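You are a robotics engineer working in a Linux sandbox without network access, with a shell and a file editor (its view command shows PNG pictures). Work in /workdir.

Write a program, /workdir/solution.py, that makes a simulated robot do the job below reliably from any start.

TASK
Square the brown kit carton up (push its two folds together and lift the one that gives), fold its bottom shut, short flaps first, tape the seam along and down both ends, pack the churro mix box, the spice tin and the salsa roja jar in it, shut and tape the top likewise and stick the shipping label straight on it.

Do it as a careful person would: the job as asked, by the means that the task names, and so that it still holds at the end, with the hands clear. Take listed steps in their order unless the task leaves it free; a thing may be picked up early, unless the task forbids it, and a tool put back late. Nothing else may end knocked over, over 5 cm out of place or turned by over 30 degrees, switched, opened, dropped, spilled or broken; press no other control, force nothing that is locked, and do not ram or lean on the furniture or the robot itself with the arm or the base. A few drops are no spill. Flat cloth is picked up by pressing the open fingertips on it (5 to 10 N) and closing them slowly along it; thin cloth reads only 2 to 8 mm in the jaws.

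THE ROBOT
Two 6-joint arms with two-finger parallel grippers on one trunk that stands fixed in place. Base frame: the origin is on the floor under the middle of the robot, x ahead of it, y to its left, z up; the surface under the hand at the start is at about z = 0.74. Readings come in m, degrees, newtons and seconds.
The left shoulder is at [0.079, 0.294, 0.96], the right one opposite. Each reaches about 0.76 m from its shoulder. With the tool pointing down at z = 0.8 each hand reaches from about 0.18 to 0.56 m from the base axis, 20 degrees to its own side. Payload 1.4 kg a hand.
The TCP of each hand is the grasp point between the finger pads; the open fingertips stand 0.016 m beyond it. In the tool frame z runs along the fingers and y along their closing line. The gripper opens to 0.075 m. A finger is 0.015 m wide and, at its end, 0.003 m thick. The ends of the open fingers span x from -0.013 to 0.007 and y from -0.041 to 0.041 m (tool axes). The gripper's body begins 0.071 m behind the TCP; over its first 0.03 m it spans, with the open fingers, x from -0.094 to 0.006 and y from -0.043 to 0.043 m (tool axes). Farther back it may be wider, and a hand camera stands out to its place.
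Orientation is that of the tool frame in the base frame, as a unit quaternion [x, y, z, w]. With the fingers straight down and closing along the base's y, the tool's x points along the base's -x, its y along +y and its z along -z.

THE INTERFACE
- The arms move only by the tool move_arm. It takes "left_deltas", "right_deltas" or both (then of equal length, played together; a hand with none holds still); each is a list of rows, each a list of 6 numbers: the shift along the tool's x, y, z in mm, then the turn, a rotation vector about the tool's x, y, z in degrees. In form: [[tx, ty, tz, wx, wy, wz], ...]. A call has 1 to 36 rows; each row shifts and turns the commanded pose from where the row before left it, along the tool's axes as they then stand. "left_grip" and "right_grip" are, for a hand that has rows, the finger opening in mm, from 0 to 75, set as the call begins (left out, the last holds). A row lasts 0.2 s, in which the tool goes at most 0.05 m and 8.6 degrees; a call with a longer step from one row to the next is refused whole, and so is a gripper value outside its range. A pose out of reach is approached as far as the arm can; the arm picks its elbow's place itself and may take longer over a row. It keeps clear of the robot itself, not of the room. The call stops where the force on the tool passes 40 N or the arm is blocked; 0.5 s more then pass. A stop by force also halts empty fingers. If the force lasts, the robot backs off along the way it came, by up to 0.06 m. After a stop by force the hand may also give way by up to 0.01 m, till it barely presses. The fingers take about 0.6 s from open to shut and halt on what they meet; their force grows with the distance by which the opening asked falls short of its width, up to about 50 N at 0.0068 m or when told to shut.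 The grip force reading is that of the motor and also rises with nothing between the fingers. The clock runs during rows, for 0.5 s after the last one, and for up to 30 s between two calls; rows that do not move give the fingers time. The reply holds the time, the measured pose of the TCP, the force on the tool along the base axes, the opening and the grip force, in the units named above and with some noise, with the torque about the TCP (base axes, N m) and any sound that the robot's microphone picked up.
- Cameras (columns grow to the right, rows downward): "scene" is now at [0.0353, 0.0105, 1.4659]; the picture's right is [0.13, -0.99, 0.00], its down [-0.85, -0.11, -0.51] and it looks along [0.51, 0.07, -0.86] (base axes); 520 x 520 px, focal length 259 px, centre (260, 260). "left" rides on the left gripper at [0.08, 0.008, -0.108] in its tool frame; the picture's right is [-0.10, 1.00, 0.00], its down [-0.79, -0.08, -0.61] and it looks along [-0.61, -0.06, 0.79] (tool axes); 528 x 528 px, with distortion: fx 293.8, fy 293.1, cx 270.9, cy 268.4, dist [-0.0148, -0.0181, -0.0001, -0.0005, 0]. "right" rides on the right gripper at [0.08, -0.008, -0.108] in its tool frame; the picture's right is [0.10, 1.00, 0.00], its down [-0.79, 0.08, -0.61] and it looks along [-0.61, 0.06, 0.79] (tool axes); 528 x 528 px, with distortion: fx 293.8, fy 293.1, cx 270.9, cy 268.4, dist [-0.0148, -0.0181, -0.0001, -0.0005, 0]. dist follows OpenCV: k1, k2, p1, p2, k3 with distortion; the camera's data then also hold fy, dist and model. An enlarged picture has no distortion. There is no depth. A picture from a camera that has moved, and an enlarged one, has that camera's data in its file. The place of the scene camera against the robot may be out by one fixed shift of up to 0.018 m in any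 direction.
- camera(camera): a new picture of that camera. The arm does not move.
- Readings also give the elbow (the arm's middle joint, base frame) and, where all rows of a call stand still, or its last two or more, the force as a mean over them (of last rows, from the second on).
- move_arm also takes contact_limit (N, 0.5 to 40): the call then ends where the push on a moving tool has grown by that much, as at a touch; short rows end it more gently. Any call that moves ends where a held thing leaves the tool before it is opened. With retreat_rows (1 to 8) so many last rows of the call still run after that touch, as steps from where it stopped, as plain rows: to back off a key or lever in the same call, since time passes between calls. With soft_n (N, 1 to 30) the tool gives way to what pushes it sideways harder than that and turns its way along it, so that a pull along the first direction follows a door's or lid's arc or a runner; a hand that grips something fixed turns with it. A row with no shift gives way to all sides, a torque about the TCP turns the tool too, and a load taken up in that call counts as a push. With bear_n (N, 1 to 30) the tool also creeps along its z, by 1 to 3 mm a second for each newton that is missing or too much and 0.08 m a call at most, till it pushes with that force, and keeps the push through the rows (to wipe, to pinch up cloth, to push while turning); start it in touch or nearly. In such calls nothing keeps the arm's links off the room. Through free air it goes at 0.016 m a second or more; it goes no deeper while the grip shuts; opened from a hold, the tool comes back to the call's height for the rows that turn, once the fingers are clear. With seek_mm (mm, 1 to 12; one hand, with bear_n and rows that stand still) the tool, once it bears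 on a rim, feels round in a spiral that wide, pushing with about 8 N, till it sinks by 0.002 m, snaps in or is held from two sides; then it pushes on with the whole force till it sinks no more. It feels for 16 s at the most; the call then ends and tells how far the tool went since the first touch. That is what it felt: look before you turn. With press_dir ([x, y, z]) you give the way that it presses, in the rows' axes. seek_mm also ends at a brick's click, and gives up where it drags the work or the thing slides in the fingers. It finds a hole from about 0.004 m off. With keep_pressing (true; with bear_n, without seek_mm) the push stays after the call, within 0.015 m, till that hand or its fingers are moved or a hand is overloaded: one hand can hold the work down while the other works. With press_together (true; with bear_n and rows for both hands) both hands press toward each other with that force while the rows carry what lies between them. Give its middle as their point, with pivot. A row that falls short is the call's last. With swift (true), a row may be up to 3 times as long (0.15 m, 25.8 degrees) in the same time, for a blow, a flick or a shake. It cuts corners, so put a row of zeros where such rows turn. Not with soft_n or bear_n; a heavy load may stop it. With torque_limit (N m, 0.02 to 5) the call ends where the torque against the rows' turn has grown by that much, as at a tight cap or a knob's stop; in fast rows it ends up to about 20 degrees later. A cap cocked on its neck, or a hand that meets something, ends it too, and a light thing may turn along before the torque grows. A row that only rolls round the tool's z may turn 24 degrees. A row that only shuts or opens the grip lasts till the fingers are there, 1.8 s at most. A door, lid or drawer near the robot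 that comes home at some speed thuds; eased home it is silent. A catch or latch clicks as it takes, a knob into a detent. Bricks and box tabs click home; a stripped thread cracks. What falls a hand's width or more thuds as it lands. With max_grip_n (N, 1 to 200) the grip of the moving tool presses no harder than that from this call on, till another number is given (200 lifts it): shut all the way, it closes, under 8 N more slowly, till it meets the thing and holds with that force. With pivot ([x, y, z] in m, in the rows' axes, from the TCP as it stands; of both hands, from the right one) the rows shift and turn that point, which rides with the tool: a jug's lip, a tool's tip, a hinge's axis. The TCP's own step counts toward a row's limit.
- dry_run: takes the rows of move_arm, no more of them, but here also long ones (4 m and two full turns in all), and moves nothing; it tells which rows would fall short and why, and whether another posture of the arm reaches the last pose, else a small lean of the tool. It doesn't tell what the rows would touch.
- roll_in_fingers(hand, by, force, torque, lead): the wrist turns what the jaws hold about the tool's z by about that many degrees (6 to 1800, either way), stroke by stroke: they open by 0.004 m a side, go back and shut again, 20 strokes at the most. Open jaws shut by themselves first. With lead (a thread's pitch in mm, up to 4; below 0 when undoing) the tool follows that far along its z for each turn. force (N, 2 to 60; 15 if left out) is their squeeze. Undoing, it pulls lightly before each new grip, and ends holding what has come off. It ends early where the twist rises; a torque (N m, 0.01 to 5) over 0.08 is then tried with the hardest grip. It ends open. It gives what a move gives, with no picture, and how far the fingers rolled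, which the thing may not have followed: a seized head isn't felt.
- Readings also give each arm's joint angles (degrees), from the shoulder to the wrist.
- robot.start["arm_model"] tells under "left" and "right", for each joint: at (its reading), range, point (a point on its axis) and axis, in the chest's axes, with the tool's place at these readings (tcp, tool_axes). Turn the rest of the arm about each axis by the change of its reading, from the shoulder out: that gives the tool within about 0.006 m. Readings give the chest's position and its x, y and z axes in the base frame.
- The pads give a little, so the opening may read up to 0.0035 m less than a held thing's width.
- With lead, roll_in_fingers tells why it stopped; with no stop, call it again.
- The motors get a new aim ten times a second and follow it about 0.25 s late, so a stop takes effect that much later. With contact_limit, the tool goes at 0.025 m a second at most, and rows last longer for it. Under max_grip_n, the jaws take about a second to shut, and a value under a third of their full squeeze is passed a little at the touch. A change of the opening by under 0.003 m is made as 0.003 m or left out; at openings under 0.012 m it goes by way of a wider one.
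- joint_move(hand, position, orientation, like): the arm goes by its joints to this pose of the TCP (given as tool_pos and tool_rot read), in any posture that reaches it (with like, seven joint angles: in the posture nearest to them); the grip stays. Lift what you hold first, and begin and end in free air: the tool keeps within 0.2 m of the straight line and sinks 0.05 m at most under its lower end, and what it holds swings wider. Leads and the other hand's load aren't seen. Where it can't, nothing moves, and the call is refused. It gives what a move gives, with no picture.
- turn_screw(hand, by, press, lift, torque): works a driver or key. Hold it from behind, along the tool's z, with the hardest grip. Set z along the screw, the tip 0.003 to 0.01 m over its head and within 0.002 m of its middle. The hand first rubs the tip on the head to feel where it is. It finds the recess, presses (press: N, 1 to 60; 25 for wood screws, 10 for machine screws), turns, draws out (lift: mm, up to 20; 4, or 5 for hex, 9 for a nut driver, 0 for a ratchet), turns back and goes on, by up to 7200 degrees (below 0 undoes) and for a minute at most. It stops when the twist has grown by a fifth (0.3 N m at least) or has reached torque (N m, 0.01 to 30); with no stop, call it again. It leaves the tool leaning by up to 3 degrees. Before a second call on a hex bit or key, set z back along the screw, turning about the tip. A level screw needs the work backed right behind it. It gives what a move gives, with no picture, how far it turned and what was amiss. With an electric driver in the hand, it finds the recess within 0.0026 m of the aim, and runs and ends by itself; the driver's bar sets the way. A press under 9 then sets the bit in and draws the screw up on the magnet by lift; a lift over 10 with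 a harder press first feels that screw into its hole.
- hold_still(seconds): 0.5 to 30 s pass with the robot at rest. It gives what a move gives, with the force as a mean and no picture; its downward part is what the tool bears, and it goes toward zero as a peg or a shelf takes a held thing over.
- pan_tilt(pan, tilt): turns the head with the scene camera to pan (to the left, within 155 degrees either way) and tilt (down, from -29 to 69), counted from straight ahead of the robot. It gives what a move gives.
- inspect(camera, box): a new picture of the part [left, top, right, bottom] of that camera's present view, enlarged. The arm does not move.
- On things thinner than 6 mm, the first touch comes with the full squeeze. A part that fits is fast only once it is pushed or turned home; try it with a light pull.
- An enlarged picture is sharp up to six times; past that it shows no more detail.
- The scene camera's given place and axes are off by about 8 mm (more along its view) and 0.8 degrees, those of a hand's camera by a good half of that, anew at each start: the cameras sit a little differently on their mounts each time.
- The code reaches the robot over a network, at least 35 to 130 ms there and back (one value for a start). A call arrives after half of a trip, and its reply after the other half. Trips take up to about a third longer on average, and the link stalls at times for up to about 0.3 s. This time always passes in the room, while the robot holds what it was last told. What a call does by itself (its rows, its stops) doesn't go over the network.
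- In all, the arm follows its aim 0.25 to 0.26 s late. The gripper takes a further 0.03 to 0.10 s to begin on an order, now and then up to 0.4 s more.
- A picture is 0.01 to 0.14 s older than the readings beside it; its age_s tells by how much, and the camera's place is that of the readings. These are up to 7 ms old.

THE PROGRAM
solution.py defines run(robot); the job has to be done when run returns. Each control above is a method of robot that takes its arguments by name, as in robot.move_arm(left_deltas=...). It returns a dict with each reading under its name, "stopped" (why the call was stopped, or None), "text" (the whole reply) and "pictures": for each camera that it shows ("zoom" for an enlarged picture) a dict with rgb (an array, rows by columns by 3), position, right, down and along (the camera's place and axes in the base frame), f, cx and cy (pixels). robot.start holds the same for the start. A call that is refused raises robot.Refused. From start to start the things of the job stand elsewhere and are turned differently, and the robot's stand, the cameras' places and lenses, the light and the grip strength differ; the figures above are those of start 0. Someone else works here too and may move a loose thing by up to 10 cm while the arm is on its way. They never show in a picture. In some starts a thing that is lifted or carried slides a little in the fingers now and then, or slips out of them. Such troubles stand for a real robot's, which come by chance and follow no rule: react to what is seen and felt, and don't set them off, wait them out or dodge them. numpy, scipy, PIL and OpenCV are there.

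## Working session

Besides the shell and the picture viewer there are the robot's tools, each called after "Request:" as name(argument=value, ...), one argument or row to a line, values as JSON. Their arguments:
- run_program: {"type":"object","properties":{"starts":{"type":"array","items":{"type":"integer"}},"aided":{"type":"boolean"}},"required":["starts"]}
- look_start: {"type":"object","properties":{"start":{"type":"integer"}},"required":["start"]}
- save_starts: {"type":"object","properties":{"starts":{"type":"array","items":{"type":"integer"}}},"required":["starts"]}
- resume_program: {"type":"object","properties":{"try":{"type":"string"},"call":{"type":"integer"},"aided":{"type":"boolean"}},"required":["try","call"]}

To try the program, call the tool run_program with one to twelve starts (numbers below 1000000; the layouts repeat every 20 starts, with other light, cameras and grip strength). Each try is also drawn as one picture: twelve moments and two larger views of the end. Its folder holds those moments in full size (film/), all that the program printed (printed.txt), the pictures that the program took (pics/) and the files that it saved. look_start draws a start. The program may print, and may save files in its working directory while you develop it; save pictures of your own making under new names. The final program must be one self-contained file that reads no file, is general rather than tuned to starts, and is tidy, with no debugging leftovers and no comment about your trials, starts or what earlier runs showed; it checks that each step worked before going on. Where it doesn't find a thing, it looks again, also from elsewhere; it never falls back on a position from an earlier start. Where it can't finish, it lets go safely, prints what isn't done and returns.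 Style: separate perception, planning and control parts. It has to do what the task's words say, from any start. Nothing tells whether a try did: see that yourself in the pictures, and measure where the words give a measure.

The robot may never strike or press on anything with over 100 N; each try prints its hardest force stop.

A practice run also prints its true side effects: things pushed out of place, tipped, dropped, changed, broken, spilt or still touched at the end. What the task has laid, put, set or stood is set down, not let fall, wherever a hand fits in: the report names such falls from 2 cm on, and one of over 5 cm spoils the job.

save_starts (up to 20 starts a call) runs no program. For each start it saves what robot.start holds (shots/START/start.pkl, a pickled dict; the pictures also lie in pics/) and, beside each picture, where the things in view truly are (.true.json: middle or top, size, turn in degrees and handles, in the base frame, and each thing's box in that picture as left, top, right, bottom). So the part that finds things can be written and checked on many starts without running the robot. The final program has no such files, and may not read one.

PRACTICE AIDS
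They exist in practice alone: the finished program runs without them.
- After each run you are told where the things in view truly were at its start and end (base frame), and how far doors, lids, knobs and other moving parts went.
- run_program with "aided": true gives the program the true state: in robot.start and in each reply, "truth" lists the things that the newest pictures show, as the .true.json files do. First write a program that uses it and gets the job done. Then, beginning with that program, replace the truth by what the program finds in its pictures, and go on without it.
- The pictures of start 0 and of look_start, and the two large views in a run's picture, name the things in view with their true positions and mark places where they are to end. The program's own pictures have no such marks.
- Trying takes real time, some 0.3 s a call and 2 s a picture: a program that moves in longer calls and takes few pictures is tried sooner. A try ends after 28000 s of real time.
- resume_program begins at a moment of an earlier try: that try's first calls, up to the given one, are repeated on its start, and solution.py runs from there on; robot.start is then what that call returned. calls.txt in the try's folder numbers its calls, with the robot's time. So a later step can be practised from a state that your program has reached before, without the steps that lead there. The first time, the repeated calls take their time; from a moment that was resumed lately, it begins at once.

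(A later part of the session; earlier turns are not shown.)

Request:
run_program(
  starts=[0,2,3,4,7,12,11,14,15,17,18,19],
  aided=true,
)

```text
start 0: the program ran to its end; ended at 651 s after 451 calls; force stops 0; side effects: none; picture: runs/055_start0/film.png
truly, at the start (base frame, m): brown kit carton middle [0.371, -0.08, 0.742], turned -73.0 degrees; churro mix box middle [0.433, 0.207, 0.759], turned 23.0 degrees; brown kit carton inside top [0.328, -0.093, 0.818], turned -73.0 degrees; spice tin middle [0.299, 0.126, 0.756], turned 25.0 degrees; salsa roja jar middle [0.494, 0.386, 0.76], turned -111.0 degrees; shipping label middle [0.582, 0.175, 0.815], turned -97.0 degrees; brown kit carton left bottom flap middle [0.28, -0.071, 0.748], turned to 0.0 degrees (shut 90.0, open 0.0); brown kit carton left wall middle [0.361, -0.047, 0.748], turned to 2.0 degrees (shut 90.0, open 0.0); brown kit carton front bottom flap middle [0.286, -0.106, 0.742], turned to 0.0 degrees (shut 90.0, open 0.0); brown kit carton left top flap middle [0.442, -0.022, 0.748], turned to 0.0 degrees (shut 90.0, open 0.0); brown kit carton front top flap middle [0.456, -0.055, 0.742], turned to 0.0 degrees (shut 90.0, open 0.0); brown kit carton back wall middle [0.414, -0.224, 0.751], turned to 178.0 degrees (shut 90.0, open 0.0); brown kit carton back bottom flap middle [0.329, -0.249, 0.751], turned to 0.0 degrees (shut 90.0, open 0.0); brown kit carton back top flap middle [0.499, -0.198, 0.751], turned to 0.0 degrees (shut 90.0, open 0.0); label feeder middle [0.608, 0.171, 0.777], turned -97.0 degrees; red tape gun middle [0.436, -0.404, 0.769], turned 0.0 degrees
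truly, at the end (base frame, m): brown kit carton middle [0.475, -0.029, 0.792], turned -89.0 degrees; churro mix box middle [0.364, -0.034, 0.766], turned -86.0 degrees; spice tin middle [0.29, 0.43, 0.756], turned 31.0 degrees; salsa roja jar middle [0.494, 0.386, 0.76], turned -111.0 degrees; shipping label middle [0.582, 0.175, 0.815], turned -97.0 degrees; red tape gun middle [0.436, -0.405, 0.769], turned 0.0 degrees
truly, parts that move: brown kit carton left bottom flap turns from 90 (shut) to 0 (open) degrees: 0 at the start, -1.3 to 147.1 on the way, 90 at the end; brown kit carton left wall turns from 90 (shut) to 0 (open) degrees: 2 at the start, 2 to 135 on the way, 87.9 at the end; brown kit carton front bottom flap turns from 90 (shut) to 0 (open) degrees: 0 at the start, -2.9 to 90.4 on the way, 90.3 at the end; brown kit carton left top flap turns from 90 (shut) to 0 (open) degrees: 0 at the start, -1.5 to 2 on the way, -1.5 at the end; brown kit carton front top flap turns from 90 (shut) to 0 (open) degrees: 0 at the start, -10.4 to 4.4 on the way, 1.1 at the end; brown kit carton back wall turns from 90 (shut) to 0 (open) degrees: 178 at the start, 45 to 178 on the way, 92.1 at the end; brown kit carton back bottom flap turns from 90 (shut) to 0 (open) degrees: 0 at the start, -10.9 to 90.5 on the way, 90.3 at the end; brown kit carton back top flap turns from 90 (shut) to 0 (open) degrees: 0 at the start, -0.6 to 10.7 on the way, -0.6 at the end

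start 2: the program ran to its end; ended at 788 s after 492 calls; force stops 0; side effects: none; picture: runs/055_start2/film.png
truly, at the start (base frame, m): brown kit carton middle [0.5, -0.18, 0.742], turned -90.0 degrees; churro mix box middle [0.492, 0.045, 0.759], turned -94.0 degrees; brown kit carton inside top [0.455, -0.18, 0.818], turned -90.0 degrees; spice tin middle [0.384, 0.017, 0.756], turned -20.0 degrees; salsa roja jar middle [0.474, 0.177, 0.76], turned 121.0 degrees; shipping label middle [0.615, 0.075, 0.815], turned -90.0 degrees; brown kit carton left bottom flap middle [0.415, -0.145, 0.748], turned to 0.0 degrees (shut 90.0, open 0.0); brown kit carton front bottom flap middle [0.411, -0.18, 0.742], turned to 0.0 degrees (shut 90.0, open 0.0); brown kit carton left wall middle [0.5, -0.145, 0.748], turned to 2.0 degrees (shut 90.0, open 0.0); brown kit carton back bottom flap middle [0.411, -0.33, 0.751], turned to 0.0 degrees (shut 90.0, open 0.0); brown kit carton back wall middle [0.5, -0.33, 0.751], turned to 178.0 degrees (shut 90.0, open 0.0); brown kit carton left top flap middle [0.585, -0.145, 0.748], turned to 0.0 degrees (shut 90.0, open 0.0); brown kit carton front top flap middle [0.589, -0.18, 0.742], turned to 0.0 degrees (shut 90.0, open 0.0); folded teal t-shirt middle [0.526, 0.638, 0.791], turned -90.0 degrees; folded teal t-shirt middle [0.528, 0.645, 0.771], turned -89.0 degrees; folded teal t-shirt middle [0.516, 0.639, 0.75], turned -91.0 degrees
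truly, at the end (base frame, m): brown kit carton middle [0.54, -0.166, 0.792], turned -103.0 degrees; churro mix box middle [0.435, -0.145, 0.766], turned 80.0 degrees; spice tin middle [0.478, -0.211, 0.763], turned -126.0 degrees; salsa roja jar middle [0.509, -0.15, 0.764], turned -151.0 degrees; shipping label middle [0.615, 0.075, 0.815], turned -90.0 degrees; folded teal t-shirt middle [0.526, 0.638, 0.791], turned -90.0 degrees; folded teal t-shirt middle [0.528, 0.645, 0.771], turned -89.0 degrees; folded teal t-shirt middle [0.516, 0.639, 0.75], turned -91.0 degrees; brown kit carton right wall middle [0.439, -0.261, 0.792], turned to 87.4 degrees (shut 90.0, open 0.0); brown kit carton right top flap middle [0.446, -0.224, 0.839], turned to 90.8 degrees (shut 90.0, open 0.0); red tape gun middle [0.528, -0.593, 0.769], turned 11.0 degrees
truly, parts that move: brown kit carton left bottom flap turns from 90 (shut) to 0 (open) degrees: 0 at the start, 0 to 149.5 on the way, 89.7 at the end; brown kit carton front bottom flap turns from 90 (shut) to 0 (open) degrees: 0 at the start, -0.6 to 90.3 on the way, 90 at the end; brown kit carton left wall turns from 90 (shut) to 0 (open) degrees: 2 at the start, 2 to 135 on the way, 87.4 at the end; brown kit carton back bottom flap turns from 90 (shut) to 0 (open) degrees: 0 at the start, -11.3 to 90.4 on the way, 90 at the end; brown kit carton back wall turns from 90 (shut) to 0 (open) degrees: 178 at the start, 45 to 178 on the way, 92.6 at the end; brown kit carton left top flap turns from 90 (shut) to 0 (open) degrees: 0 at the start, 0 to 155.2 on the way, 93.5 at the end; brown kit carton front top flap turns from 90 (shut) to 0 (open) degrees: 0 at the start, -13 to 90.4 on the way, 53.3 at the end; brown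 kit carton back top flap turns from 90 (shut) to 0 (open) degrees: 0 at the start, -2.1 to 36.3 on the way, 18.9 at the end

start 3: the program ran to its end; ended at 507 s after 325 calls; force stops 0; side effects: none; picture: runs/055_start3/film.png
truly, at the start (base frame, m): brown kit carton middle [0.384, -0.143, 0.742], turned -61.0 degrees; churro mix box middle [0.39, 0.071, 0.759], turned -128.0 degrees; brown kit carton inside top [0.345, -0.165, 0.818], turned -61.0 degrees; spice tin middle [0.27, 0.038, 0.756], turned 11.0 degrees; salsa roja jar middle [0.428, 0.231, 0.76], turned -170.0 degrees; shipping label middle [0.536, 0.081, 0.815], turned -70.0 degrees; brown kit carton left bottom flap middle [0.293, -0.153, 0.748], turned to 0.0 degrees (shut 90.0, open 0.0); brown kit carton left wall middle [0.367, -0.112, 0.748], turned to 2.0 degrees (shut 90.0, open 0.0); brown kit carton front bottom flap middle [0.307, -0.186, 0.742], turned to 0.0 degrees (shut 90.0, open 0.0); brown kit carton left top flap middle [0.442, -0.071, 0.748], turned to 0.0 degrees (shut 90.0, open 0.0); brown kit carton front top flap middle [0.462, -0.1, 0.742], turned to 0.0 degrees (shut 90.0, open 0.0); brown kit carton back bottom flap middle [0.379, -0.317, 0.751], turned to 0.0 degrees (shut 90.0, open 0.0); brown kit carton back wall middle [0.457, -0.274, 0.751], turned to 178.0 degrees (shut 90.0, open 0.0); label feeder middle [0.56, 0.09, 0.777], turned -70.0 degrees; brown kit carton back top flap middle [0.535, -0.231, 0.751], turned to 0.0 degrees (shut 90.0, open 0.0)
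truly, at the end (base frame, m): brown kit carton middle [0.352, -0.164, 0.866], turned -84.0 degrees; churro mix box middle [0.333, 0.26, 0.759], turned -89.0 degrees; brown kit carton inside top [0.428, -0.155, 0.911], turned -84.0 degrees; spice tin middle [0.268, 0.038, 0.756], turned 11.0 degrees; salsa roja jar middle [0.385, 0.175, 0.76], turned -174.0 degrees; shipping label middle [0.536, 0.081, 0.815], turned -70.0 degrees; folded teal t-shirt middle [0.426, 0.638, 0.791], turned -90.0 degrees; folded teal t-shirt middle [0.428, 0.645, 0.771], turned -89.0 degrees; brown kit carton right wall middle [0.441, -0.27, 0.866], turned to 87.4 degrees (shut 90.0, open 0.0); folded teal t-shirt middle [0.416, 0.639, 0.75], turned -91.0 degrees; brown kit carton right bottom flap middle [0.438, -0.232, 0.913], turned to 90.1 degrees (shut 90.0, open 0.0); red tape gun middle [0.463, -0.604, 0.769], turned -13.0 degrees; brown kit carton front bottom flap middle [0.39, -0.16, 0.917], turned to 90.3 degrees (shut 90.0, open 0.0); brown kit carton right top flap middle [0.44, -0.27, 0.782], turned to 0.0 degrees (shut 90.0, open 0.0); brown kit carton back bottom flap middle [0.467, -0.158, 0.917], turned to 90.3 degrees (shut 90.0, open 0.0); brown kit carton front top flap middle [0.353, -0.164, 0.778], turned to 1.5 degrees (shut 90.0, open 0.0)
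truly, parts that move: brown kit carton left bottom flap turns from 90 (shut) to 0 (open) degrees: 0 at the start, -0.3 to 145.4 on the way, 90.1 at the end; brown kit carton left wall turns from 90 (shut) to 0 (open) degrees: 2 at the start, 2 to 135 on the way, 87.4 at the end; brown kit carton front bottom flap turns from 90 (shut) to 0 (open) degrees: 0 at the start, -0.3 to 90.3 on the way, 90.3 at the end; brown kit carton left top flap turns from 90 (shut) to 0 (open) degrees: 0 at the start, 0 to 0.3 on the way, 0.3 at the end; brown kit carton front top flap turns from 90 (shut) to 0 (open) degrees: 0 at the start, -1.6 to 6.5 on the way, 1.5 at the end; brown kit carton back bottom flap turns from 90 (shut) to 0 (open) degrees: 0 at the start, -10.6 to 90.4 on the way, 90.3 at the end; brown kit carton back wall turns from 90 (shut) to 0 (open) degrees: 178 at the start, 45 to 178 on the way, 92.6 at the end; brown kit carton back top flap turns from 90 (shut) to 0 (open) degrees: 0 at the start, 0 to 8.4 on the way, 1.4 at the end

start 4: the program ran to its end; ended at 868 s after 485 calls; force stops 0; side effects: tk gun is still touched; picture: runs/055_start4/film.png
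truly, at the start (base frame, m): brown kit carton middle [0.335, -0.075, 0.742], turned -74.0 degrees; churro mix box middle [0.459, 0.3, 0.759], turned 69.0 degrees; brown kit carton inside top [0.292, -0.087, 0.818], turned -74.0 degrees; spice tin middle [0.391, 0.173, 0.756], turned -23.0 degrees; salsa roja jar middle [0.324, 0.335, 0.76], turned -56.0 degrees; shipping label middle [0.581, 0.188, 0.815], turned -97.0 degrees; brown kit carton left bottom flap middle [0.244, -0.064, 0.748], turned to 0.0 degrees (shut 90.0, open 0.0); brown kit carton left wall middle [0.325, -0.041, 0.748], turned to 2.0 degrees (shut 90.0, open 0.0); brown kit carton front bottom flap middle [0.249, -0.099, 0.742], turned to 0.0 degrees (shut 90.0, open 0.0); brown kit carton left top flap middle [0.407, -0.018, 0.748], turned to 0.0 degrees (shut 90.0, open 0.0); brown kit carton front top flap middle [0.42, -0.051, 0.742], turned to 0.0 degrees (shut 90.0, open 0.0); brown kit carton back bottom flap middle [0.29, -0.244, 0.751], turned to 0.0 degrees (shut 90.0, open 0.0); brown kit carton back wall middle [0.376, -0.219, 0.751], turned to 178.0 degrees (shut 90.0, open 0.0); folded teal t-shirt middle [0.426, 0.788, 0.791], turned -90.0 degrees; brown kit carton back top flap middle [0.461, -0.195, 0.751], turned to 0.0 degrees (shut 90.0, open 0.0); folded teal t-shirt middle [0.428, 0.795, 0.771], turned -89.0 degrees
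truly, at the end (base frame, m): salsa roja jar middle [0.458, -0.229, 0.764], turned 110.0 degrees; shipping label middle [0.581, 0.188, 0.815], turned -97.0 degrees; red tape gun middle [0.375, -0.018, 0.921], turned -111.0 degrees; brown kit carton left top flap middle [0.419, -0.164, 0.837], turned to 92.7 degrees (shut 90.0, open 0.0); brown kit carton back top flap middle [0.373, -0.238, 0.843], turned to 90.3 degrees (shut 90.0, open 0.0); brown kit carton front top flap middle [0.45, -0.238, 0.843], turned to 90.3 degrees (shut 90.0, open 0.0); brown kit carton left wall middle [0.42, -0.126, 0.792], turned to 87.6 degrees (shut 90.0, open 0.0); brown kit carton back wall middle [0.335, -0.235, 0.792], turned to 92.4 degrees (shut 90.0, open 0.0); label feeder middle [0.607, 0.185, 0.777], turned -97.0 degrees; carton leaflet middle [0.772, -0.14, 0.873], turned -83.0 degrees
truly, parts that move: brown kit carton left bottom flap turns from 90 (shut) to 0 (open) degrees: 0 at the start, 0 to 148 on the way, 89.7 at the end; brown kit carton left wall turns from 90 (shut) to 0 (open) degrees: 2 at the start, 2 to 135 on the way, 87.6 at the end; brown kit carton front bottom flap turns from 90 (shut) to 0 (open) degrees: 0 at the start, -1.6 to 90.3 on the way, 90 at the end; brown kit carton left top flap turns from 90 (shut) to 0 (open) degrees: 0 at the start, -1.2 to 154.2 on the way, 92.7 at the end; brown kit carton front top flap turns from 90 (shut) to 0 (open) degrees: 0 at the start, -14.6 to 90.4 on the way, 90.3 at the end; brown kit carton back bottom flap turns from 90 (shut) to 0 (open) degrees: 0 at the start, -9.8 to 90.4 on the way, 90 at the end; brown kit carton back wall turns from 90 (shut) to 0 (open) degrees: 178 at the start, 45 to 178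 on the way, 92.4 at the end; brown kit carton back top flap turns from 90 (shut) to 0 (open) degrees: 0 at the start, -0.6 to 90.3 on the way, 90.3 at the end

start 7: the program ran to its end; ended at 456 s after 247 calls; force stops 0; side effects: tk gun is still touched; picture: runs/055_start7/film.png
truly, at the start (base frame, m): brown kit carton middle [0.433, -0.083, 0.742], turned -72.0 degrees; churro mix box middle [0.374, 0.121, 0.759], turned -42.0 degrees; brown kit carton inside top [0.391, -0.097, 0.818], turned -72.0 degrees; spice tin middle [0.496, 0.271, 0.756], turned 59.0 degrees; salsa roja jar middle [0.507, 0.117, 0.76], turned -73.0 degrees; shipping label middle [0.626, 0.145, 0.815], turned -116.0 degrees; brown kit carton front bottom flap middle [0.349, -0.111, 0.742], turned to 0.0 degrees (shut 90.0, open 0.0); brown kit carton back bottom flap middle [0.395, -0.253, 0.751], turned to 0.0 degrees (shut 90.0, open 0.0); brown kit carton left bottom flap middle [0.342, -0.076, 0.748], turned to 0.0 degrees (shut 90.0, open 0.0); brown kit carton back wall middle [0.48, -0.226, 0.751], turned to 178.0 degrees (shut 90.0, open 0.0); brown kit carton left wall middle [0.423, -0.05, 0.748], turned to 2.0 degrees (shut 90.0, open 0.0); brown kit carton front top flap middle [0.518, -0.056, 0.742], turned to 0.0 degrees (shut 90.0, open 0.0); brown kit carton left top flap middle [0.503, -0.024, 0.748], turned to 0.0 degrees (shut 90.0, open 0.0); brown kit carton back top flap middle [0.564, -0.198, 0.751], turned to 0.0 degrees (shut 90.0, open 0.0); red tape gun middle [0.49, -0.447, 0.769], turned 20.0 degrees; label feeder middle [0.649, 0.134, 0.777], turned -116.0 degrees
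truly, at the end (base frame, m): brown kit carton middle [0.339, -0.154, 0.866], turned -86.0 degrees; churro mix box middle [0.386, 0.385, 0.759], turned -30.0 degrees; spice tin middle [0.496, 0.271, 0.756], turned 59.0 degrees; salsa roja jar middle [0.515, 0.409, 0.76], turned 37.0 degrees; shipping label middle [0.626, 0.145, 0.815], turned -116.0 degrees; red tape gun middle [0.348, 0.259, 0.947], turned -72.0 degrees; brown kit carton front bottom flap middle [0.378, -0.151, 0.917], turned to 90.3 degrees (shut 90.0, open 0.0); brown kit carton back bottom flap middle [0.455, -0.152, 0.917], turned to 90.3 degrees (shut 90.0, open 0.0); brown kit carton left bottom flap middle [0.409, -0.078, 0.913], turned to 90.8 degrees (shut 90.0, open 0.0); brown kit carton right bottom flap middle [0.423, -0.225, 0.913], turned to 90.8 degrees (shut 90.0, open 0.0); brown kit carton left wall middle [0.408, -0.04, 0.866], turned to 87.4 degrees (shut 90.0, open 0.0); brown kit carton front top flap middle [0.34, -0.154, 0.778], turned to 1.3 degrees (shut 90.0, open 0.0); brown kit carton left top flap middle [0.408, -0.041, 0.782], turned to 1.2 degrees (shut 90.0, open 0.0); label feeder middle [0.649, 0.134, 0.777], turned -116.0 degrees
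truly, parts that move: brown kit carton front bottom flap turns from 90 (shut) to 0 (open) degrees: 0 at the start, -0.9 to 90.3 on the way, 90.3 at the end; brown kit carton back bottom flap turns from 90 (shut) to 0 (open) degrees: 0 at the start, -11.5 to 90.4 on the way, 90.3 at the end; brown kit carton left bottom flap turns from 90 (shut) to 0 (open) degrees: 0 at the start, -1.3 to 151.4 on the way, 90.8 at the end; brown kit carton back wall turns from 90 (shut) to 0 (open) degrees: 178 at the start, 45 to 178 on the way, 92.6 at the end; brown kit carton left wall turns from 90 (shut) to 0 (open) degrees: 2 at the start, 2 to 135 on the way, 87.4 at the end; brown kit carton front top flap turns from 90 (shut) to 0 (open) degrees: 0 at the start, -4.5 to 5.9 on the way, 1.3 at the end; brown kit carton left top flap turns from 90 (shut) to 0 (open) degrees: 0 at the start, 0 to 3.2 on the way, 1.2 at the end; brown kit carton back top flap turns from 90 (shut) to 0 (open) degrees: 0 at the start, -0.6 to 14 on the way, 2 at the end

start 12: the program ran to its end; ended at 466 s after 273 calls; force stops 0; side effects: tk gun is still touched; picture: runs/055_start12/film.png
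truly, at the start (base frame, m): brown kit carton middle [0.539, -0.244, 0.742], turned -101.0 degrees; churro mix box middle [0.434, 0.19, 0.759], turned 75.0 degrees; brown kit carton inside top [0.495, -0.236, 0.818], turned -101.0 degrees; spice tin middle [0.4, 0.024, 0.756], turned -73.0 degrees; salsa roja jar middle [0.496, -0.046, 0.76], turned 109.0 degrees; shipping label middle [0.557, 0.145, 0.815], turned -63.0 degrees; brown kit carton left bottom flap middle [0.462, -0.194, 0.748], turned to 0.0 degrees (shut 90.0, open 0.0); folded teal t-shirt middle [0.476, 0.638, 0.791], turned -90.0 degrees; brown kit carton front bottom flap middle [0.452, -0.227, 0.742], turned to 0.0 degrees (shut 90.0, open 0.0); folded teal t-shirt middle [0.478, 0.645, 0.771], turned -89.0 degrees; folded teal t-shirt middle [0.466, 0.639, 0.75], turned -91.0 degrees; brown kit carton back bottom flap middle [0.423, -0.375, 0.751], turned to 0.0 degrees (shut 90.0, open 0.0); brown kit carton left wall middle [0.546, -0.21, 0.748], turned to 2.0 degrees (shut 90.0, open 0.0); brown kit carton back wall middle [0.51, -0.392, 0.751], turned to 178.0 degrees (shut 90.0, open 0.0); label feeder middle [0.58, 0.157, 0.777], turned -63.0 degrees; brown kit carton left top flap middle [0.629, -0.226, 0.748], turned to 0.0 degrees (shut 90.0, open 0.0)
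truly, at the end (base frame, m): brown kit carton middle [0.353, -0.154, 0.866], turned -86.0 degrees; churro mix box middle [0.434, 0.19, 0.759], turned 75.0 degrees; brown kit carton inside top [0.429, -0.148, 0.911], turned -86.0 degrees; spice tin middle [0.39, 0.293, 0.756], turned -60.0 degrees; salsa roja jar middle [0.504, 0.31, 0.76], turned 174.0 degrees; shipping label middle [0.557, 0.145, 0.815], turned -63.0 degrees; red tape gun middle [0.38, 0.245, 1.039], turned -73.0 degrees; brown kit carton front bottom flap middle [0.391, -0.151, 0.917], turned to 90.3 degrees (shut 90.0, open 0.0); brown kit carton back bottom flap middle [0.468, -0.152, 0.917], turned to 90.2 degrees (shut 90.0, open 0.0); brown kit carton right bottom flap middle [0.437, -0.225, 0.913], turned to 90.1 degrees (shut 90.0, open 0.0); brown kit carton left wall middle [0.421, -0.04, 0.866], turned to 87.4 degrees (shut 90.0, open 0.0); brown kit carton right wall middle [0.438, -0.263, 0.866], turned to 87.4 degrees (shut 90.0, open 0.0); brown kit carton front top flap middle [0.353, -0.154, 0.778], turned to 0.0 degrees (shut 90.0, open 0.0); brown kit carton left top flap middle [0.421, -0.04, 0.782], turned to -0.0 degrees (shut 90.0, open 0.0); label feeder middle [0.58, 0.157, 0.777], turned -63.0 degrees; folded teal t-shirt middle [0.476, 0.638, 0.791], turned -90.0 degrees
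truly, parts that move: brown kit carton left bottom flap turns from 90 (shut) to 0 (open) degrees: 0 at the start, -1.2 to 152.2 on the way, 91.3 at the end; brown kit carton front bottom flap turns from 90 (shut) to 0 (open) degrees: 0 at the start, -0.5 to 90.3 on the way, 90.3 at the end; brown kit carton back bottom flap turns from 90 (shut) to 0 (open) degrees: 0 at the start, -10.6 to 90.3 on the way, 90.2 at the end; brown kit carton left wall turns from 90 (shut) to 0 (open) degrees: 2 at the start, 2 to 135 on the way, 87.4 at the end; brown kit carton back wall turns from 90 (shut) to 0 (open) degrees: 178 at the start, 45 to 178 on the way, 92.6 at the end; brown kit carton left top flap turns from 90 (shut) to 0 (open) degrees: 0 at the start, 0 to 0 on the way, -0 at the end; brown kit carton right bottom flap turns from 90 (shut) to 0 (open) degrees: -0 at the start, -0 to 147.5 on the way, 90.1 at the end; brown kit carton front top flap turns from 90 (shut) to 0 (open) degrees: 0 at the start, -1.8 to 3.8 on the way, 0 at the end

start 11: the program ran to its end; ended at 534 s after 325 calls; force stops 0; side effects: none; picture: runs/055_start11/film.png
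truly, at the start (base frame, m): churro mix box middle [0.493, 0.223, 0.759], turned -29.0 degrees; brown kit carton inside top [0.474, -0.186, 0.818], turned -106.0 degrees; spice tin middle [0.515, 0.047, 0.756], turned -58.0 degrees; salsa roja jar middle [0.389, -0.048, 0.76], turned -86.0 degrees; shipping label middle [0.648, 0.03, 0.815], turned -74.0 degrees; folded teal t-shirt middle [0.526, 0.588, 0.791], turned -90.0 degrees; folded teal t-shirt middle [0.528, 0.595, 0.771], turned -89.0 degrees; folded teal t-shirt middle [0.516, 0.589, 0.75], turned -91.0 degrees; brown kit carton front bottom flap middle [0.432, -0.174, 0.742], turned to 0.0 degrees (shut 90.0, open 0.0); brown kit carton left bottom flap middle [0.445, -0.141, 0.748], turned to 0.0 degrees (shut 90.0, open 0.0); brown kit carton back bottom flap middle [0.391, -0.318, 0.751], turned to 0.0 degrees (shut 90.0, open 0.0); brown kit carton left wall middle [0.527, -0.164, 0.748], turned to 2.0 degrees (shut 90.0, open 0.0); brown kit carton back wall middle [0.477, -0.342, 0.751], turned to 178.0 degrees (shut 90.0, open 0.0); brown kit carton left top flap middle [0.608, -0.186, 0.748], turned to 0.0 degrees (shut 90.0, open 0.0); brown kit carton front top flap middle [0.603, -0.221, 0.742], turned to 0.0 degrees (shut 90.0, open 0.0); brown kit carton back top flap middle [0.563, -0.366, 0.751], turned to 0.0 degrees (shut 90.0, open 0.0)
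truly, at the end (base frame, m): brown kit carton middle [0.534, 0.204, 0.79], turned 128.0 degrees; salsa roja jar middle [0.38, 0.261, 0.76], turned 27.0 degrees; shipping label middle [0.648, 0.03, 0.815], turned -74.0 degrees; brown kit carton right top flap middle [0.377, 0.225, 0.822], turned to 1.5 degrees (shut 90.0, open 0.0); folded teal t-shirt middle [0.526, 0.588, 0.791], turned -90.0 degrees; brown kit carton right bottom flap middle [0.49, 0.268, 0.88], turned to 93.7 degrees (shut 90.0, open 0.0); folded teal t-shirt middle [0.528, 0.595, 0.771], turned -89.0 degrees; folded teal t-shirt middle [0.516, 0.589, 0.75], turned -91.0 degrees
truly, parts that move: brown kit carton front bottom flap turns from 90 (shut) to 0 (open) degrees: 0 at the start, -2.7 to 39.5 on the way, 13.6 at the end; brown kit carton left bottom flap turns from 90 (shut) to 0 (open) degrees: 0 at the start, -2.3 to 148.3 on the way, 87.9 at the end; brown kit carton back bottom flap turns from 90 (shut) to 0 (open) degrees: 0 at the start, -11.4 to 37.9 on the way, 2.7 at the end; brown kit carton left wall turns from 90 (shut) to 0 (open) degrees: 2 at the start, 2 to 135 on the way, 87.4 at the end; brown kit carton back wall turns from 90 (shut) to 0 (open) degrees: 178 at the start, 45 to 178 on the way, 92.6 at the end; brown kit carton left top flap turns from 90 (shut) to 0 (open) degrees: 0 at the start, 0 to 6 on the way, 1.3 at the end; brown kit carton front top flap turns from 90 (shut) to 0 (open) degrees: 0 at the start, -0.9 to 18.5 on the way, 5.9 at the end; brown kit carton back top flap turns from 90 (shut) to 0 (open) degrees: 0 at the start, -2.7 to 4.3 on the way, 0.5 at the end

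start 14: the program ran to its end; ended at 1149 s after 748 calls; force stops 1, the hardest at 40 N; side effects: none; picture: runs/055_start14/film.png
truly, at the start (base frame, m): brown kit carton middle [0.493, -0.214, 0.742], turned -102.0 degrees; churro mix box middle [0.503, 0.04, 0.759], turned -87.0 degrees; brown kit carton inside top [0.449, -0.204, 0.818], turned -102.0 degrees; spice tin middle [0.406, -0.012, 0.756], turned 44.0 degrees; salsa roja jar middle [0.563, 0.156, 0.76], turned 148.0 degrees; shipping label middle [0.645, 0.026, 0.815], turned -86.0 degrees; brown kit carton left bottom flap middle [0.417, -0.161, 0.748], turned to 0.0 degrees (shut 90.0, open 0.0); brown kit carton front bottom flap middle [0.406, -0.195, 0.742], turned to 0.0 degrees (shut 90.0, open 0.0); brown kit carton back bottom flap middle [0.374, -0.341, 0.751], turned to 0.0 degrees (shut 90.0, open 0.0); brown kit carton left wall middle [0.5, -0.179, 0.748], turned to 2.0 degrees (shut 90.0, open 0.0); brown kit carton back wall middle [0.461, -0.36, 0.751], turned to 178.0 degrees (shut 90.0, open 0.0); folded teal t-shirt middle [0.526, 0.638, 0.791], turned -90.0 degrees; folded teal t-shirt middle [0.528, 0.645, 0.771], turned -89.0 degrees; brown kit carton left top flap middle [0.583, -0.197, 0.748], turned to 0.0 degrees (shut 90.0, open 0.0); folded teal t-shirt middle [0.516, 0.639, 0.75], turned -91.0 degrees; brown kit carton front top flap middle [0.58, -0.233, 0.742], turned to 0.0 degrees (shut 90.0, open 0.0)
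truly, at the end (base frame, m): brown kit carton middle [0.509, -0.159, 0.792], turned -86.0 degrees; shipping label middle [0.406, -0.192, 0.904], turned 177.0 degrees; red tape gun middle [0.393, -0.256, 0.871], turned 49.0 degrees; folded teal t-shirt middle [0.526, 0.638, 0.791], turned -90.0 degrees; folded teal t-shirt middle [0.528, 0.645, 0.771], turned -89.0 degrees; folded teal t-shirt middle [0.516, 0.639, 0.75], turned -91.0 degrees; brown kit carton back top flap middle [0.394, -0.173, 0.843], turned to 90.4 degrees (shut 90.0, open 0.0); brown kit carton back wall middle [0.356, -0.175, 0.792], turned to 92.2 degrees (shut 90.0, open 0.0)
truly, parts that move: brown kit carton left bottom flap turns from 90 (shut) to 0 (open) degrees: 0 at the start, -0.1 to 152.1 on the way, 89.7 at the end; brown kit carton front bottom flap turns from 90 (shut) to 0 (open) degrees: 0 at the start, -0.2 to 90.4 on the way, 90 at the end; brown kit carton back bottom flap turns from 90 (shut) to 0 (open) degrees: 0 at the start, -10.1 to 90.5 on the way, 90 at the end; brown kit carton left wall turns from 90 (shut) to 0 (open) degrees: 2 at the start, 2 to 135 on the way, 87.8 at the end; brown kit carton back wall turns from 90 (shut) to 0 (open) degrees: 178 at the start, 45 to 178 on the way, 92.2 at the end; brown kit carton left top flap turns from 90 (shut) to 0 (open) degrees: 0 at the start, 0 to 154.6 on the way, 93.2 at the end; brown kit carton front top flap turns from 90 (shut) to 0 (open) degrees: 0 at the start, -11.1 to 90.5 on the way, 90.4 at the end; brown kit carton right bottom flap turns from 90 (shut) to 0 (open) degrees: -0 at the start, -0 to 151.1 on the way, 90 at the end

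start 15: the program ran to its end; ended at 794 s after 452 calls; force stops 0; side effects: none; picture: runs/055_start15/film.png
truly, at the start (base frame, m): brown kit carton middle [0.521, -0.097, 0.742], turned -78.0 degrees; churro mix box middle [0.412, 0.131, 0.759], turned 161.0 degrees; brown kit carton inside top [0.477, -0.105, 0.818], turned -78.0 degrees; spice tin middle [0.328, -0.004, 0.756], turned 58.0 degrees; salsa roja jar middle [0.371, 0.331, 0.76], turned -150.0 degrees; shipping label middle [0.504, 0.276, 0.815], turned -87.0 degrees; brown kit carton left bottom flap middle [0.431, -0.079, 0.748], turned to 0.0 degrees (shut 90.0, open 0.0); brown kit carton front bottom flap middle [0.434, -0.114, 0.742], turned to 0.0 degrees (shut 90.0, open 0.0); label feeder middle [0.53, 0.277, 0.777], turned -87.0 degrees; brown kit carton left wall middle [0.514, -0.062, 0.748], turned to 2.0 degrees (shut 90.0, open 0.0); brown kit carton back bottom flap middle [0.464, -0.261, 0.751], turned to 0.0 degrees (shut 90.0, open 0.0); brown kit carton left top flap middle [0.597, -0.045, 0.748], turned to 0.0 degrees (shut 90.0, open 0.0); brown kit carton back wall middle [0.551, -0.243, 0.751], turned to 178.0 degrees (shut 90.0, open 0.0); brown kit carton front top flap middle [0.608, -0.079, 0.742], turned to 0.0 degrees (shut 90.0, open 0.0)
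truly, at the end (base frame, m): brown kit carton middle [0.514, -0.152, 0.792], turned -86.0 degrees; shipping label middle [0.504, 0.276, 0.815], turned -87.0 degrees; folded teal t-shirt middle [0.476, 0.738, 0.791], turned -90.0 degrees; brown kit carton right top flap middle [0.441, -0.234, 0.839], turned to 90.1 degrees (shut 90.0, open 0.0); brown kit carton right wall middle [0.445, -0.272, 0.792], turned to 87.4 degrees (shut 90.0, open 0.0); folded teal t-shirt middle [0.478, 0.745, 0.771], turned -89.0 degrees; folded teal t-shirt middle [0.466, 0.739, 0.75], turned -91.0 degrees; brown kit carton back top flap middle [0.399, -0.166, 0.843], turned to 90.3 degrees (shut 90.0, open 0.0); brown kit carton back wall middle [0.361, -0.169, 0.792], turned to 92.6 degrees (shut 90.0, open 0.0)
truly, parts that move: brown kit carton left bottom flap turns from 90 (shut) to 0 (open) degrees: 0 at the start, -1 to 148.8 on the way, 89.7 at the end; brown kit carton front bottom flap turns from 90 (shut) to 0 (open) degrees: 0 at the start, -0.4 to 90.3 on the way, 90 at the end; brown kit carton left wall turns from 90 (shut) to 0 (open) degrees: 2 at the start, 2 to 135 on the way, 87.4 at the end; brown kit carton back bottom flap turns from 90 (shut) to 0 (open) degrees: 0 at the start, -11.5 to 90.4 on the way, 90 at the end; brown kit carton left top flap turns from 90 (shut) to 0 (open) degrees: 0 at the start, -0.8 to 154.7 on the way, 93.2 at the end; brown kit carton back wall turns from 90 (shut) to 0 (open) degrees: 178 at the start, 45 to 178 on the way, 92.6 at the end; brown kit carton front top flap turns from 90 (shut) to 0 (open) degrees: 0 at the start, -10.3 to 90.4 on the way, 90.3 at the end; brown kit carton right bottom flap turns from 90 (shut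) to 0 (open) degrees: -0 at the start, -0 to 150.3 on the way, 89.9 at the end

start 17: the program ran to its end; ended at 1135 s after 669 calls; force stops 0; side effects: none; picture: runs/055_start17/film.png
truly, at the start (base frame, m): brown kit carton middle [0.5, -0.03, 0.742], turned -90.0 degrees; churro mix box middle [0.505, 0.356, 0.759], turned 114.0 degrees; brown kit carton inside top [0.455, -0.03, 0.818], turned -90.0 degrees; spice tin middle [0.481, 0.23, 0.756], turned 21.0 degrees; salsa roja jar middle [0.365, 0.351, 0.76], turned 12.0 degrees; shipping label middle [0.615, 0.225, 0.815], turned -90.0 degrees; brown kit carton front bottom flap middle [0.411, -0.03, 0.742], turned to 0.0 degrees (shut 90.0, open 0.0); brown kit carton left bottom flap middle [0.415, 0.005, 0.748], turned to 0.0 degrees (shut 90.0, open 0.0); brown kit carton back bottom flap middle [0.411, -0.18, 0.751], turned to 0.0 degrees (shut 90.0, open 0.0); brown kit carton right bottom flap middle [0.415, -0.215, 0.744], turned to -0.0 degrees (shut 90.0, open 0.0); brown kit carton left wall middle [0.5, 0.005, 0.748], turned to 2.0 degrees (shut 90.0, open 0.0); brown kit carton back wall middle [0.5, -0.18, 0.751], turned to 178.0 degrees (shut 90.0, open 0.0); label feeder middle [0.641, 0.225, 0.777], turned -90.0 degrees; brown kit carton left top flap middle [0.585, 0.005, 0.748], turned to 0.0 degrees (shut 90.0, open 0.0); brown kit carton front top flap middle [0.589, -0.03, 0.742], turned to 0.0 degrees (shut 90.0, open 0.0); brown kit carton back top flap middle [0.589, -0.18, 0.751], turned to 0.0 degrees (shut 90.0, open 0.0)
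truly, at the end (base frame, m): brown kit carton middle [0.507, -0.173, 0.792], turned -91.0 degrees; shipping label middle [0.615, 0.225, 0.815], turned -90.0 degrees; brown kit carton right top flap middle [0.428, -0.249, 0.839], turned to 90.0 degrees (shut 90.0, open 0.0); brown kit carton right wall middle [0.429, -0.287, 0.792], turned to 87.5 degrees (shut 90.0, open 0.0); brown kit carton back top flap middle [0.391, -0.178, 0.843], turned to 90.3 degrees (shut 90.0, open 0.0); red tape gun middle [0.528, -0.447, 0.769], turned 10.0 degrees; brown kit carton back wall middle [0.353, -0.177, 0.792], turned to 92.5 degrees (shut 90.0, open 0.0)
truly, parts that move: brown kit carton front bottom flap turns from 90 (shut) to 0 (open) degrees: 0 at the start, -1 to 90.3 on the way, 90 at the end; brown kit carton left bottom flap turns from 90 (shut) to 0 (open) degrees: 0 at the start, -0.6 to 148.3 on the way, 89.7 at the end; brown kit carton back bottom flap turns from 90 (shut) to 0 (open) degrees: 0 at the start, -11.1 to 90.4 on the way, 90 at the end; brown kit carton right bottom flap turns from 90 (shut) to 0 (open) degrees: -0 at the start, -0 to 154.4 on the way, 89.7 at the end; brown kit carton left wall turns from 90 (shut) to 0 (open) degrees: 2 at the start, 2 to 135 on the way, 87.5 at the end; brown kit carton back wall turns from 90 (shut) to 0 (open) degrees: 178 at the start, 45 to 178 on the way, 92.5 at the end; brown kit carton left top flap turns from 90 (shut) to 0 (open) degrees: 0 at the start, -0.2 to 153.5 on the way, 92.4 at the end; brown kit carton front top flap turns from 90 (shut) to 0 (open) degrees: 0 at the start, -11.5 to 90.4 on the way, 90.3 at the end

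start 18: the program ran to its end; ended at 486 s after 283 calls; force stops 0; side effects: tk gun is still touched; picture: runs/055_start18/film.png
truly, at the start (base frame, m): churro mix box middle [0.471, 0.006, 0.759], turned -125.0 degrees; brown kit carton inside top [0.469, -0.237, 0.818], turned -89.0 degrees; spice tin middle [0.329, -0.042, 0.756], turned -69.0 degrees; salsa roja jar middle [0.477, 0.128, 0.76], turned 176.0 degrees; shipping label middle [0.619, 0.025, 0.815], turned -70.0 degrees; brown kit carton left bottom flap middle [0.427, -0.203, 0.748], turned to 0.0 degrees (shut 90.0, open 0.0); brown kit carton front bottom flap middle [0.424, -0.238, 0.742], turned to 0.0 degrees (shut 90.0, open 0.0); folded teal t-shirt middle [0.476, 0.588, 0.791], turned -90.0 degrees; brown kit carton back bottom flap middle [0.428, -0.388, 0.751], turned to 0.0 degrees (shut 90.0, open 0.0); brown kit carton left wall middle [0.512, -0.201, 0.748], turned to 2.0 degrees (shut 90.0, open 0.0); folded teal t-shirt middle [0.478, 0.595, 0.771], turned -89.0 degrees; folded teal t-shirt middle [0.466, 0.589, 0.75], turned -91.0 degrees; brown kit carton back wall middle [0.517, -0.386, 0.751], turned to 178.0 degrees (shut 90.0, open 0.0); brown kit carton left top flap middle [0.597, -0.199, 0.748], turned to 0.0 degrees (shut 90.0, open 0.0); brown kit carton front top flap middle [0.602, -0.234, 0.742], turned to 0.0 degrees (shut 90.0, open 0.0); brown kit carton back top flap middle [0.605, -0.384, 0.751], turned to 0.0 degrees (shut 90.0, open 0.0)
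truly, at the end (base frame, m): brown kit carton middle [0.339, -0.153, 0.866], turned -86.0 degrees; churro mix box middle [0.352, 0.22, 0.759], turned -119.0 degrees; brown kit carton inside top [0.416, -0.147, 0.911], turned -86.0 degrees; spice tin middle [0.549, 0.236, 0.756], turned -60.0 degrees; salsa roja jar middle [0.464, 0.274, 0.76], turned -105.0 degrees; shipping label middle [0.62, 0.025, 0.815], turned -70.0 degrees; red tape gun middle [0.391, 0.261, 0.919], turned -73.0 degrees; brown kit carton front bottom flap middle [0.377, -0.15, 0.917], turned to 90.3 degrees (shut 90.0, open 0.0); brown kit carton left bottom flap middle [0.41, -0.076, 0.913], turned to 90.8 degrees (shut 90.0, open 0.0); brown kit carton back bottom flap middle [0.455, -0.148, 0.917], turned to 90.3 degrees (shut 90.0, open 0.0); brown kit carton left wall middle [0.408, -0.037, 0.866], turned to 88.7 degrees (shut 90.0, open 0.0); brown kit carton front top flap middle [0.34, -0.153, 0.778], turned to 1.3 degrees (shut 90.0, open 0.0); brown kit carton left top flap middle [0.408, -0.038, 0.782], turned to 1.3 degrees (shut 90.0, open 0.0); brown kit carton back top flap middle [0.491, -0.145, 0.778], turned to 1.9 degrees (shut 90.0, open 0.0); folded teal t-shirt middle [0.476, 0.588, 0.791], turned -90.0 degrees; folded teal t-shirt middle [0.478, 0.595, 0.771], turned -89.0 degrees
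truly, parts that move: brown kit carton left bottom flap turns from 90 (shut) to 0 (open) degrees: 0 at the start, -1.6 to 147.7 on the way, 90.8 at the end; brown kit carton front bottom flap turns from 90 (shut) to 0 (open) degrees: 0 at the start, -1.6 to 90.4 on the way, 90.3 at the end; brown kit carton back bottom flap turns from 90 (shut) to 0 (open) degrees: 0 at the start, -11.3 to 90.4 on the way, 90.3 at the end; brown kit carton left wall turns from 90 (shut) to 0 (open) degrees: 2 at the start, 2 to 135 on the way, 88.7 at the end; brown kit carton back wall turns from 90 (shut) to 0 (open) degrees: 178 at the start, 45 to 178 on the way, 91.3 at the end; brown kit carton left top flap turns from 90 (shut) to 0 (open) degrees: 0 at the start, 0 to 8.9 on the way, 1.3 at the end; brown kit carton front top flap turns from 90 (shut) to 0 (open) degrees: 0 at the start, -0.2 to 4.4 on the way, 1.3 at the end; brown kit carton back top flap turns from 90 (shut) to 0 (open) degrees: 0 at the start, -4.9 to 5.1 on the way, 1.9 at the end

start 19: the program ran to its end; ended at 795 s after 476 calls; force stops 0; side effects: none; picture: runs/055_start19/film.png
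truly, at the start (base frame, m): brown kit carton middle [0.433, -0.093, 0.742], turned -79.0 degrees; churro mix box middle [0.362, 0.206, 0.759], turned 82.0 degrees; brown kit carton inside top [0.389, -0.102, 0.818], turned -79.0 degrees; spice tin middle [0.42, 0.36, 0.756], turned -111.0 degrees; salsa roja jar middle [0.578, 0.046, 0.76], turned -90.0 degrees; shipping label middle [0.558, 0.185, 0.815], turned -77.0 degrees; brown kit carton left bottom flap middle [0.343, -0.075, 0.748], turned to 0.0 degrees (shut 90.0, open 0.0); brown kit carton front bottom flap middle [0.346, -0.11, 0.742], turned to 0.0 degrees (shut 90.0, open 0.0); brown kit carton left wall middle [0.427, -0.059, 0.748], turned to 2.0 degrees (shut 90.0, open 0.0); brown kit carton back bottom flap middle [0.374, -0.257, 0.751], turned to 0.0 degrees (shut 90.0, open 0.0); brown kit carton back wall middle [0.461, -0.241, 0.751], turned to 178.0 degrees (shut 90.0, open 0.0); brown kit carton left top flap middle [0.51, -0.043, 0.748], turned to 0.0 degrees (shut 90.0, open 0.0); label feeder middle [0.584, 0.191, 0.777], turned -77.0 degrees; brown kit carton front top flap middle [0.52, -0.077, 0.742], turned to 0.0 degrees (shut 90.0, open 0.0); brown kit carton back top flap middle [0.548, -0.224, 0.751], turned to 0.0 degrees (shut 90.0, open 0.0)
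truly, at the end (base frame, m): brown kit carton middle [0.519, -0.146, 0.792], turned -94.0 degrees; churro mix box middle [0.414, -0.139, 0.766], turned -91.0 degrees; spice tin middle [0.48, -0.207, 0.763], turned 90.0 degrees; salsa roja jar middle [0.489, -0.136, 0.764], turned 86.0 degrees; shipping label middle [0.558, 0.185, 0.815], turned -77.0 degrees; red tape gun middle [0.46, -0.491, 0.769], turned 3.0 degrees; folded teal t-shirt middle [0.426, 0.738, 0.791], turned -90.0 degrees; folded teal t-shirt middle [0.428, 0.745, 0.771], turned -89.0 degrees; folded teal t-shirt middle [0.416, 0.739, 0.75], turned -91.0 degrees; brown kit carton right wall middle [0.434, -0.255, 0.792], turned to 87.4 degrees (shut 90.0, open 0.0); brown kit carton right top flap middle [0.436, -0.217, 0.839], turned to 90.6 degrees (shut 90.0, open 0.0); brown kit carton back top flap middle [0.381, -0.142, 0.878], turned to 22.9 degrees (shut 90.0, open 0.0)
truly, parts that move: brown kit carton left bottom flap turns from 90 (shut) to 0 (open) degrees: 0 at the start, -0.8 to 151.6 on the way, 89.7 at the end; brown kit carton front bottom flap turns from 90 (shut) to 0 (open) degrees: 0 at the start, -1.2 to 90.3 on the way, 90 at the end; brown kit carton left wall turns from 90 (shut) to 0 (open) degrees: 2 at the start, 2 to 135 on the way, 87.4 at the end; brown kit carton back bottom flap turns from 90 (shut) to 0 (open) degrees: 0 at the start, -10.7 to 90.4 on the way, 90 at the end; brown kit carton back wall turns from 90 (shut) to 0 (open) degrees: 178 at the start, 45 to 178 on the way, 92.6 at the end; brown kit carton left top flap turns from 90 (shut) to 0 (open) degrees: 0 at the start, -0.9 to 154.1 on the way, 92.6 at the end; brown kit carton front top flap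 turns from 90 (shut) to 0 (open) degrees: 0 at the start, -11.3 to 90.4 on the way, 53.3 at the end; brown kit carton back top flap turns from 90 (shut) to 0 (open) degrees: 0 at the start, -1.6 to 43.3 on the way, 22.9 at the end
```

```bash
cd /workdir
for s in 0 2 3 4 7 12 11 14 15 17 18 19; do echo "== $s done:$(grep DONE runs/055_start$s/log.txt | awk '{print $4"@"substr($1,2)}' | tail -3 | tr '\n' ' ')"; grep -E "FAIL|Error|crowded" runs/055_start$s/log.txt | sed -E 's/ [0-9]+s\]/]/; s/whole\///' | cut -c1-125 | awk '{k=$0; sub(/^\[[0-9]+\]/,"",k); if(!(k in a)){a[k]=1; print}}' | head -6; done
```

```text
== 0 done:3@194 4@225 5@261 
[50] FAIL _run_code/square_up/square the carton does not stay square
[302] FAIL _run_code/pack/pick_for_packing the spice tin could not be picked up
== 2 done:5@255 6@270 7@285 
[355] FAIL seal/shut_long_flaps/fold a long flap does not give
== 3 done:1@50 2@60 3@171 
[215] FAIL turn_over/clear/carry the spice tin could not be picked up
== 4 done:5@343 6@357 7@372 
[54] FAIL stand_up/roll_up/lead/expect_carton the carton is not where it was
[77] FAIL seal/fold_short_flaps/crease/expect_carton the carton is not where it was
[89] FAIL seal/fold_short_flaps/crease the carton went askew under a short flap
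[206] FAIL _run_module_as_main/_run_code/seal the tape does not hold the flaps
[300] FAIL _run_code/turn_over/turn the carton did not turn
[479] FAIL lay/roll/wrapd/bear the roller has run off the carton
== 7 done:0@19 1@71 2@83 
[209] FAIL seal/tape/lay/roll the tape does not take
[212]  crowded ['let_go', 'back_off'] ['row 4: the arm would meet the other arm']
[219]  crowded ['let_go', 'back_off'] ['row 1: the arm would meet the other arm']
== 12 done:0@23 1@73 2@83 
[229] FAIL seal/tape/lay/roll the tape does not take
[236]  crowded ['let_go', 'back_off'] ['row 1: the arm would meet the other arm']
[245]  crowded ['let_go', 'back_off'] ['row 2: the arm would meet the other arm']
== 11 done:0@21 1@75 2@85 
[168] FAIL _run_code/seal/shut_long_flaps the long flaps do not lie flat
== 14 done:7@434 8@661 9@718 
[165] FAIL lay/roll/wrapd/bear the roller has run off the carton
[657] FAIL seal/put/find the tape gun is not to be seen
[694] FAIL stick_label/lay_label/grip stopped in row 1 (right hand): the force on the tool passed its limit at 40 N (the read
[719] FAIL return_gun/carry/plan_transfer no way to carry the tape gun
== 15 done:5@249 6@264 7@278 
[435] FAIL seal/put/find the tape gun is not to be seen
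[439] FAIL stage_gun/move_gun/carry/plan_transfer no way to carry the tape gun
[452] FAIL return_gun/carry/plan_transfer no way to carry the tape gun
== 17 done:6@254 7@269 @.attempt(*step[1:]);say('DONE',k,step[0]);save(b,str(k)) 
[411] FAIL _run_module_as_main/_run_code/seal the tape does not hold the flaps
== 18 done:0@21 1@83 2@97 
[246] FAIL seal/tape/lay/roll the tape does not take
[249]  crowded ['let_go', 'back_off'] ['row 4: the arm would meet the other arm']
[256]  crowded ['let_go', 'back_off'] ['row 1: the arm would meet the other arm']
== 19 done:5@245 6@260 7@276 
[346] FAIL seal/shut_long_flaps/fold a long flap does not give
```

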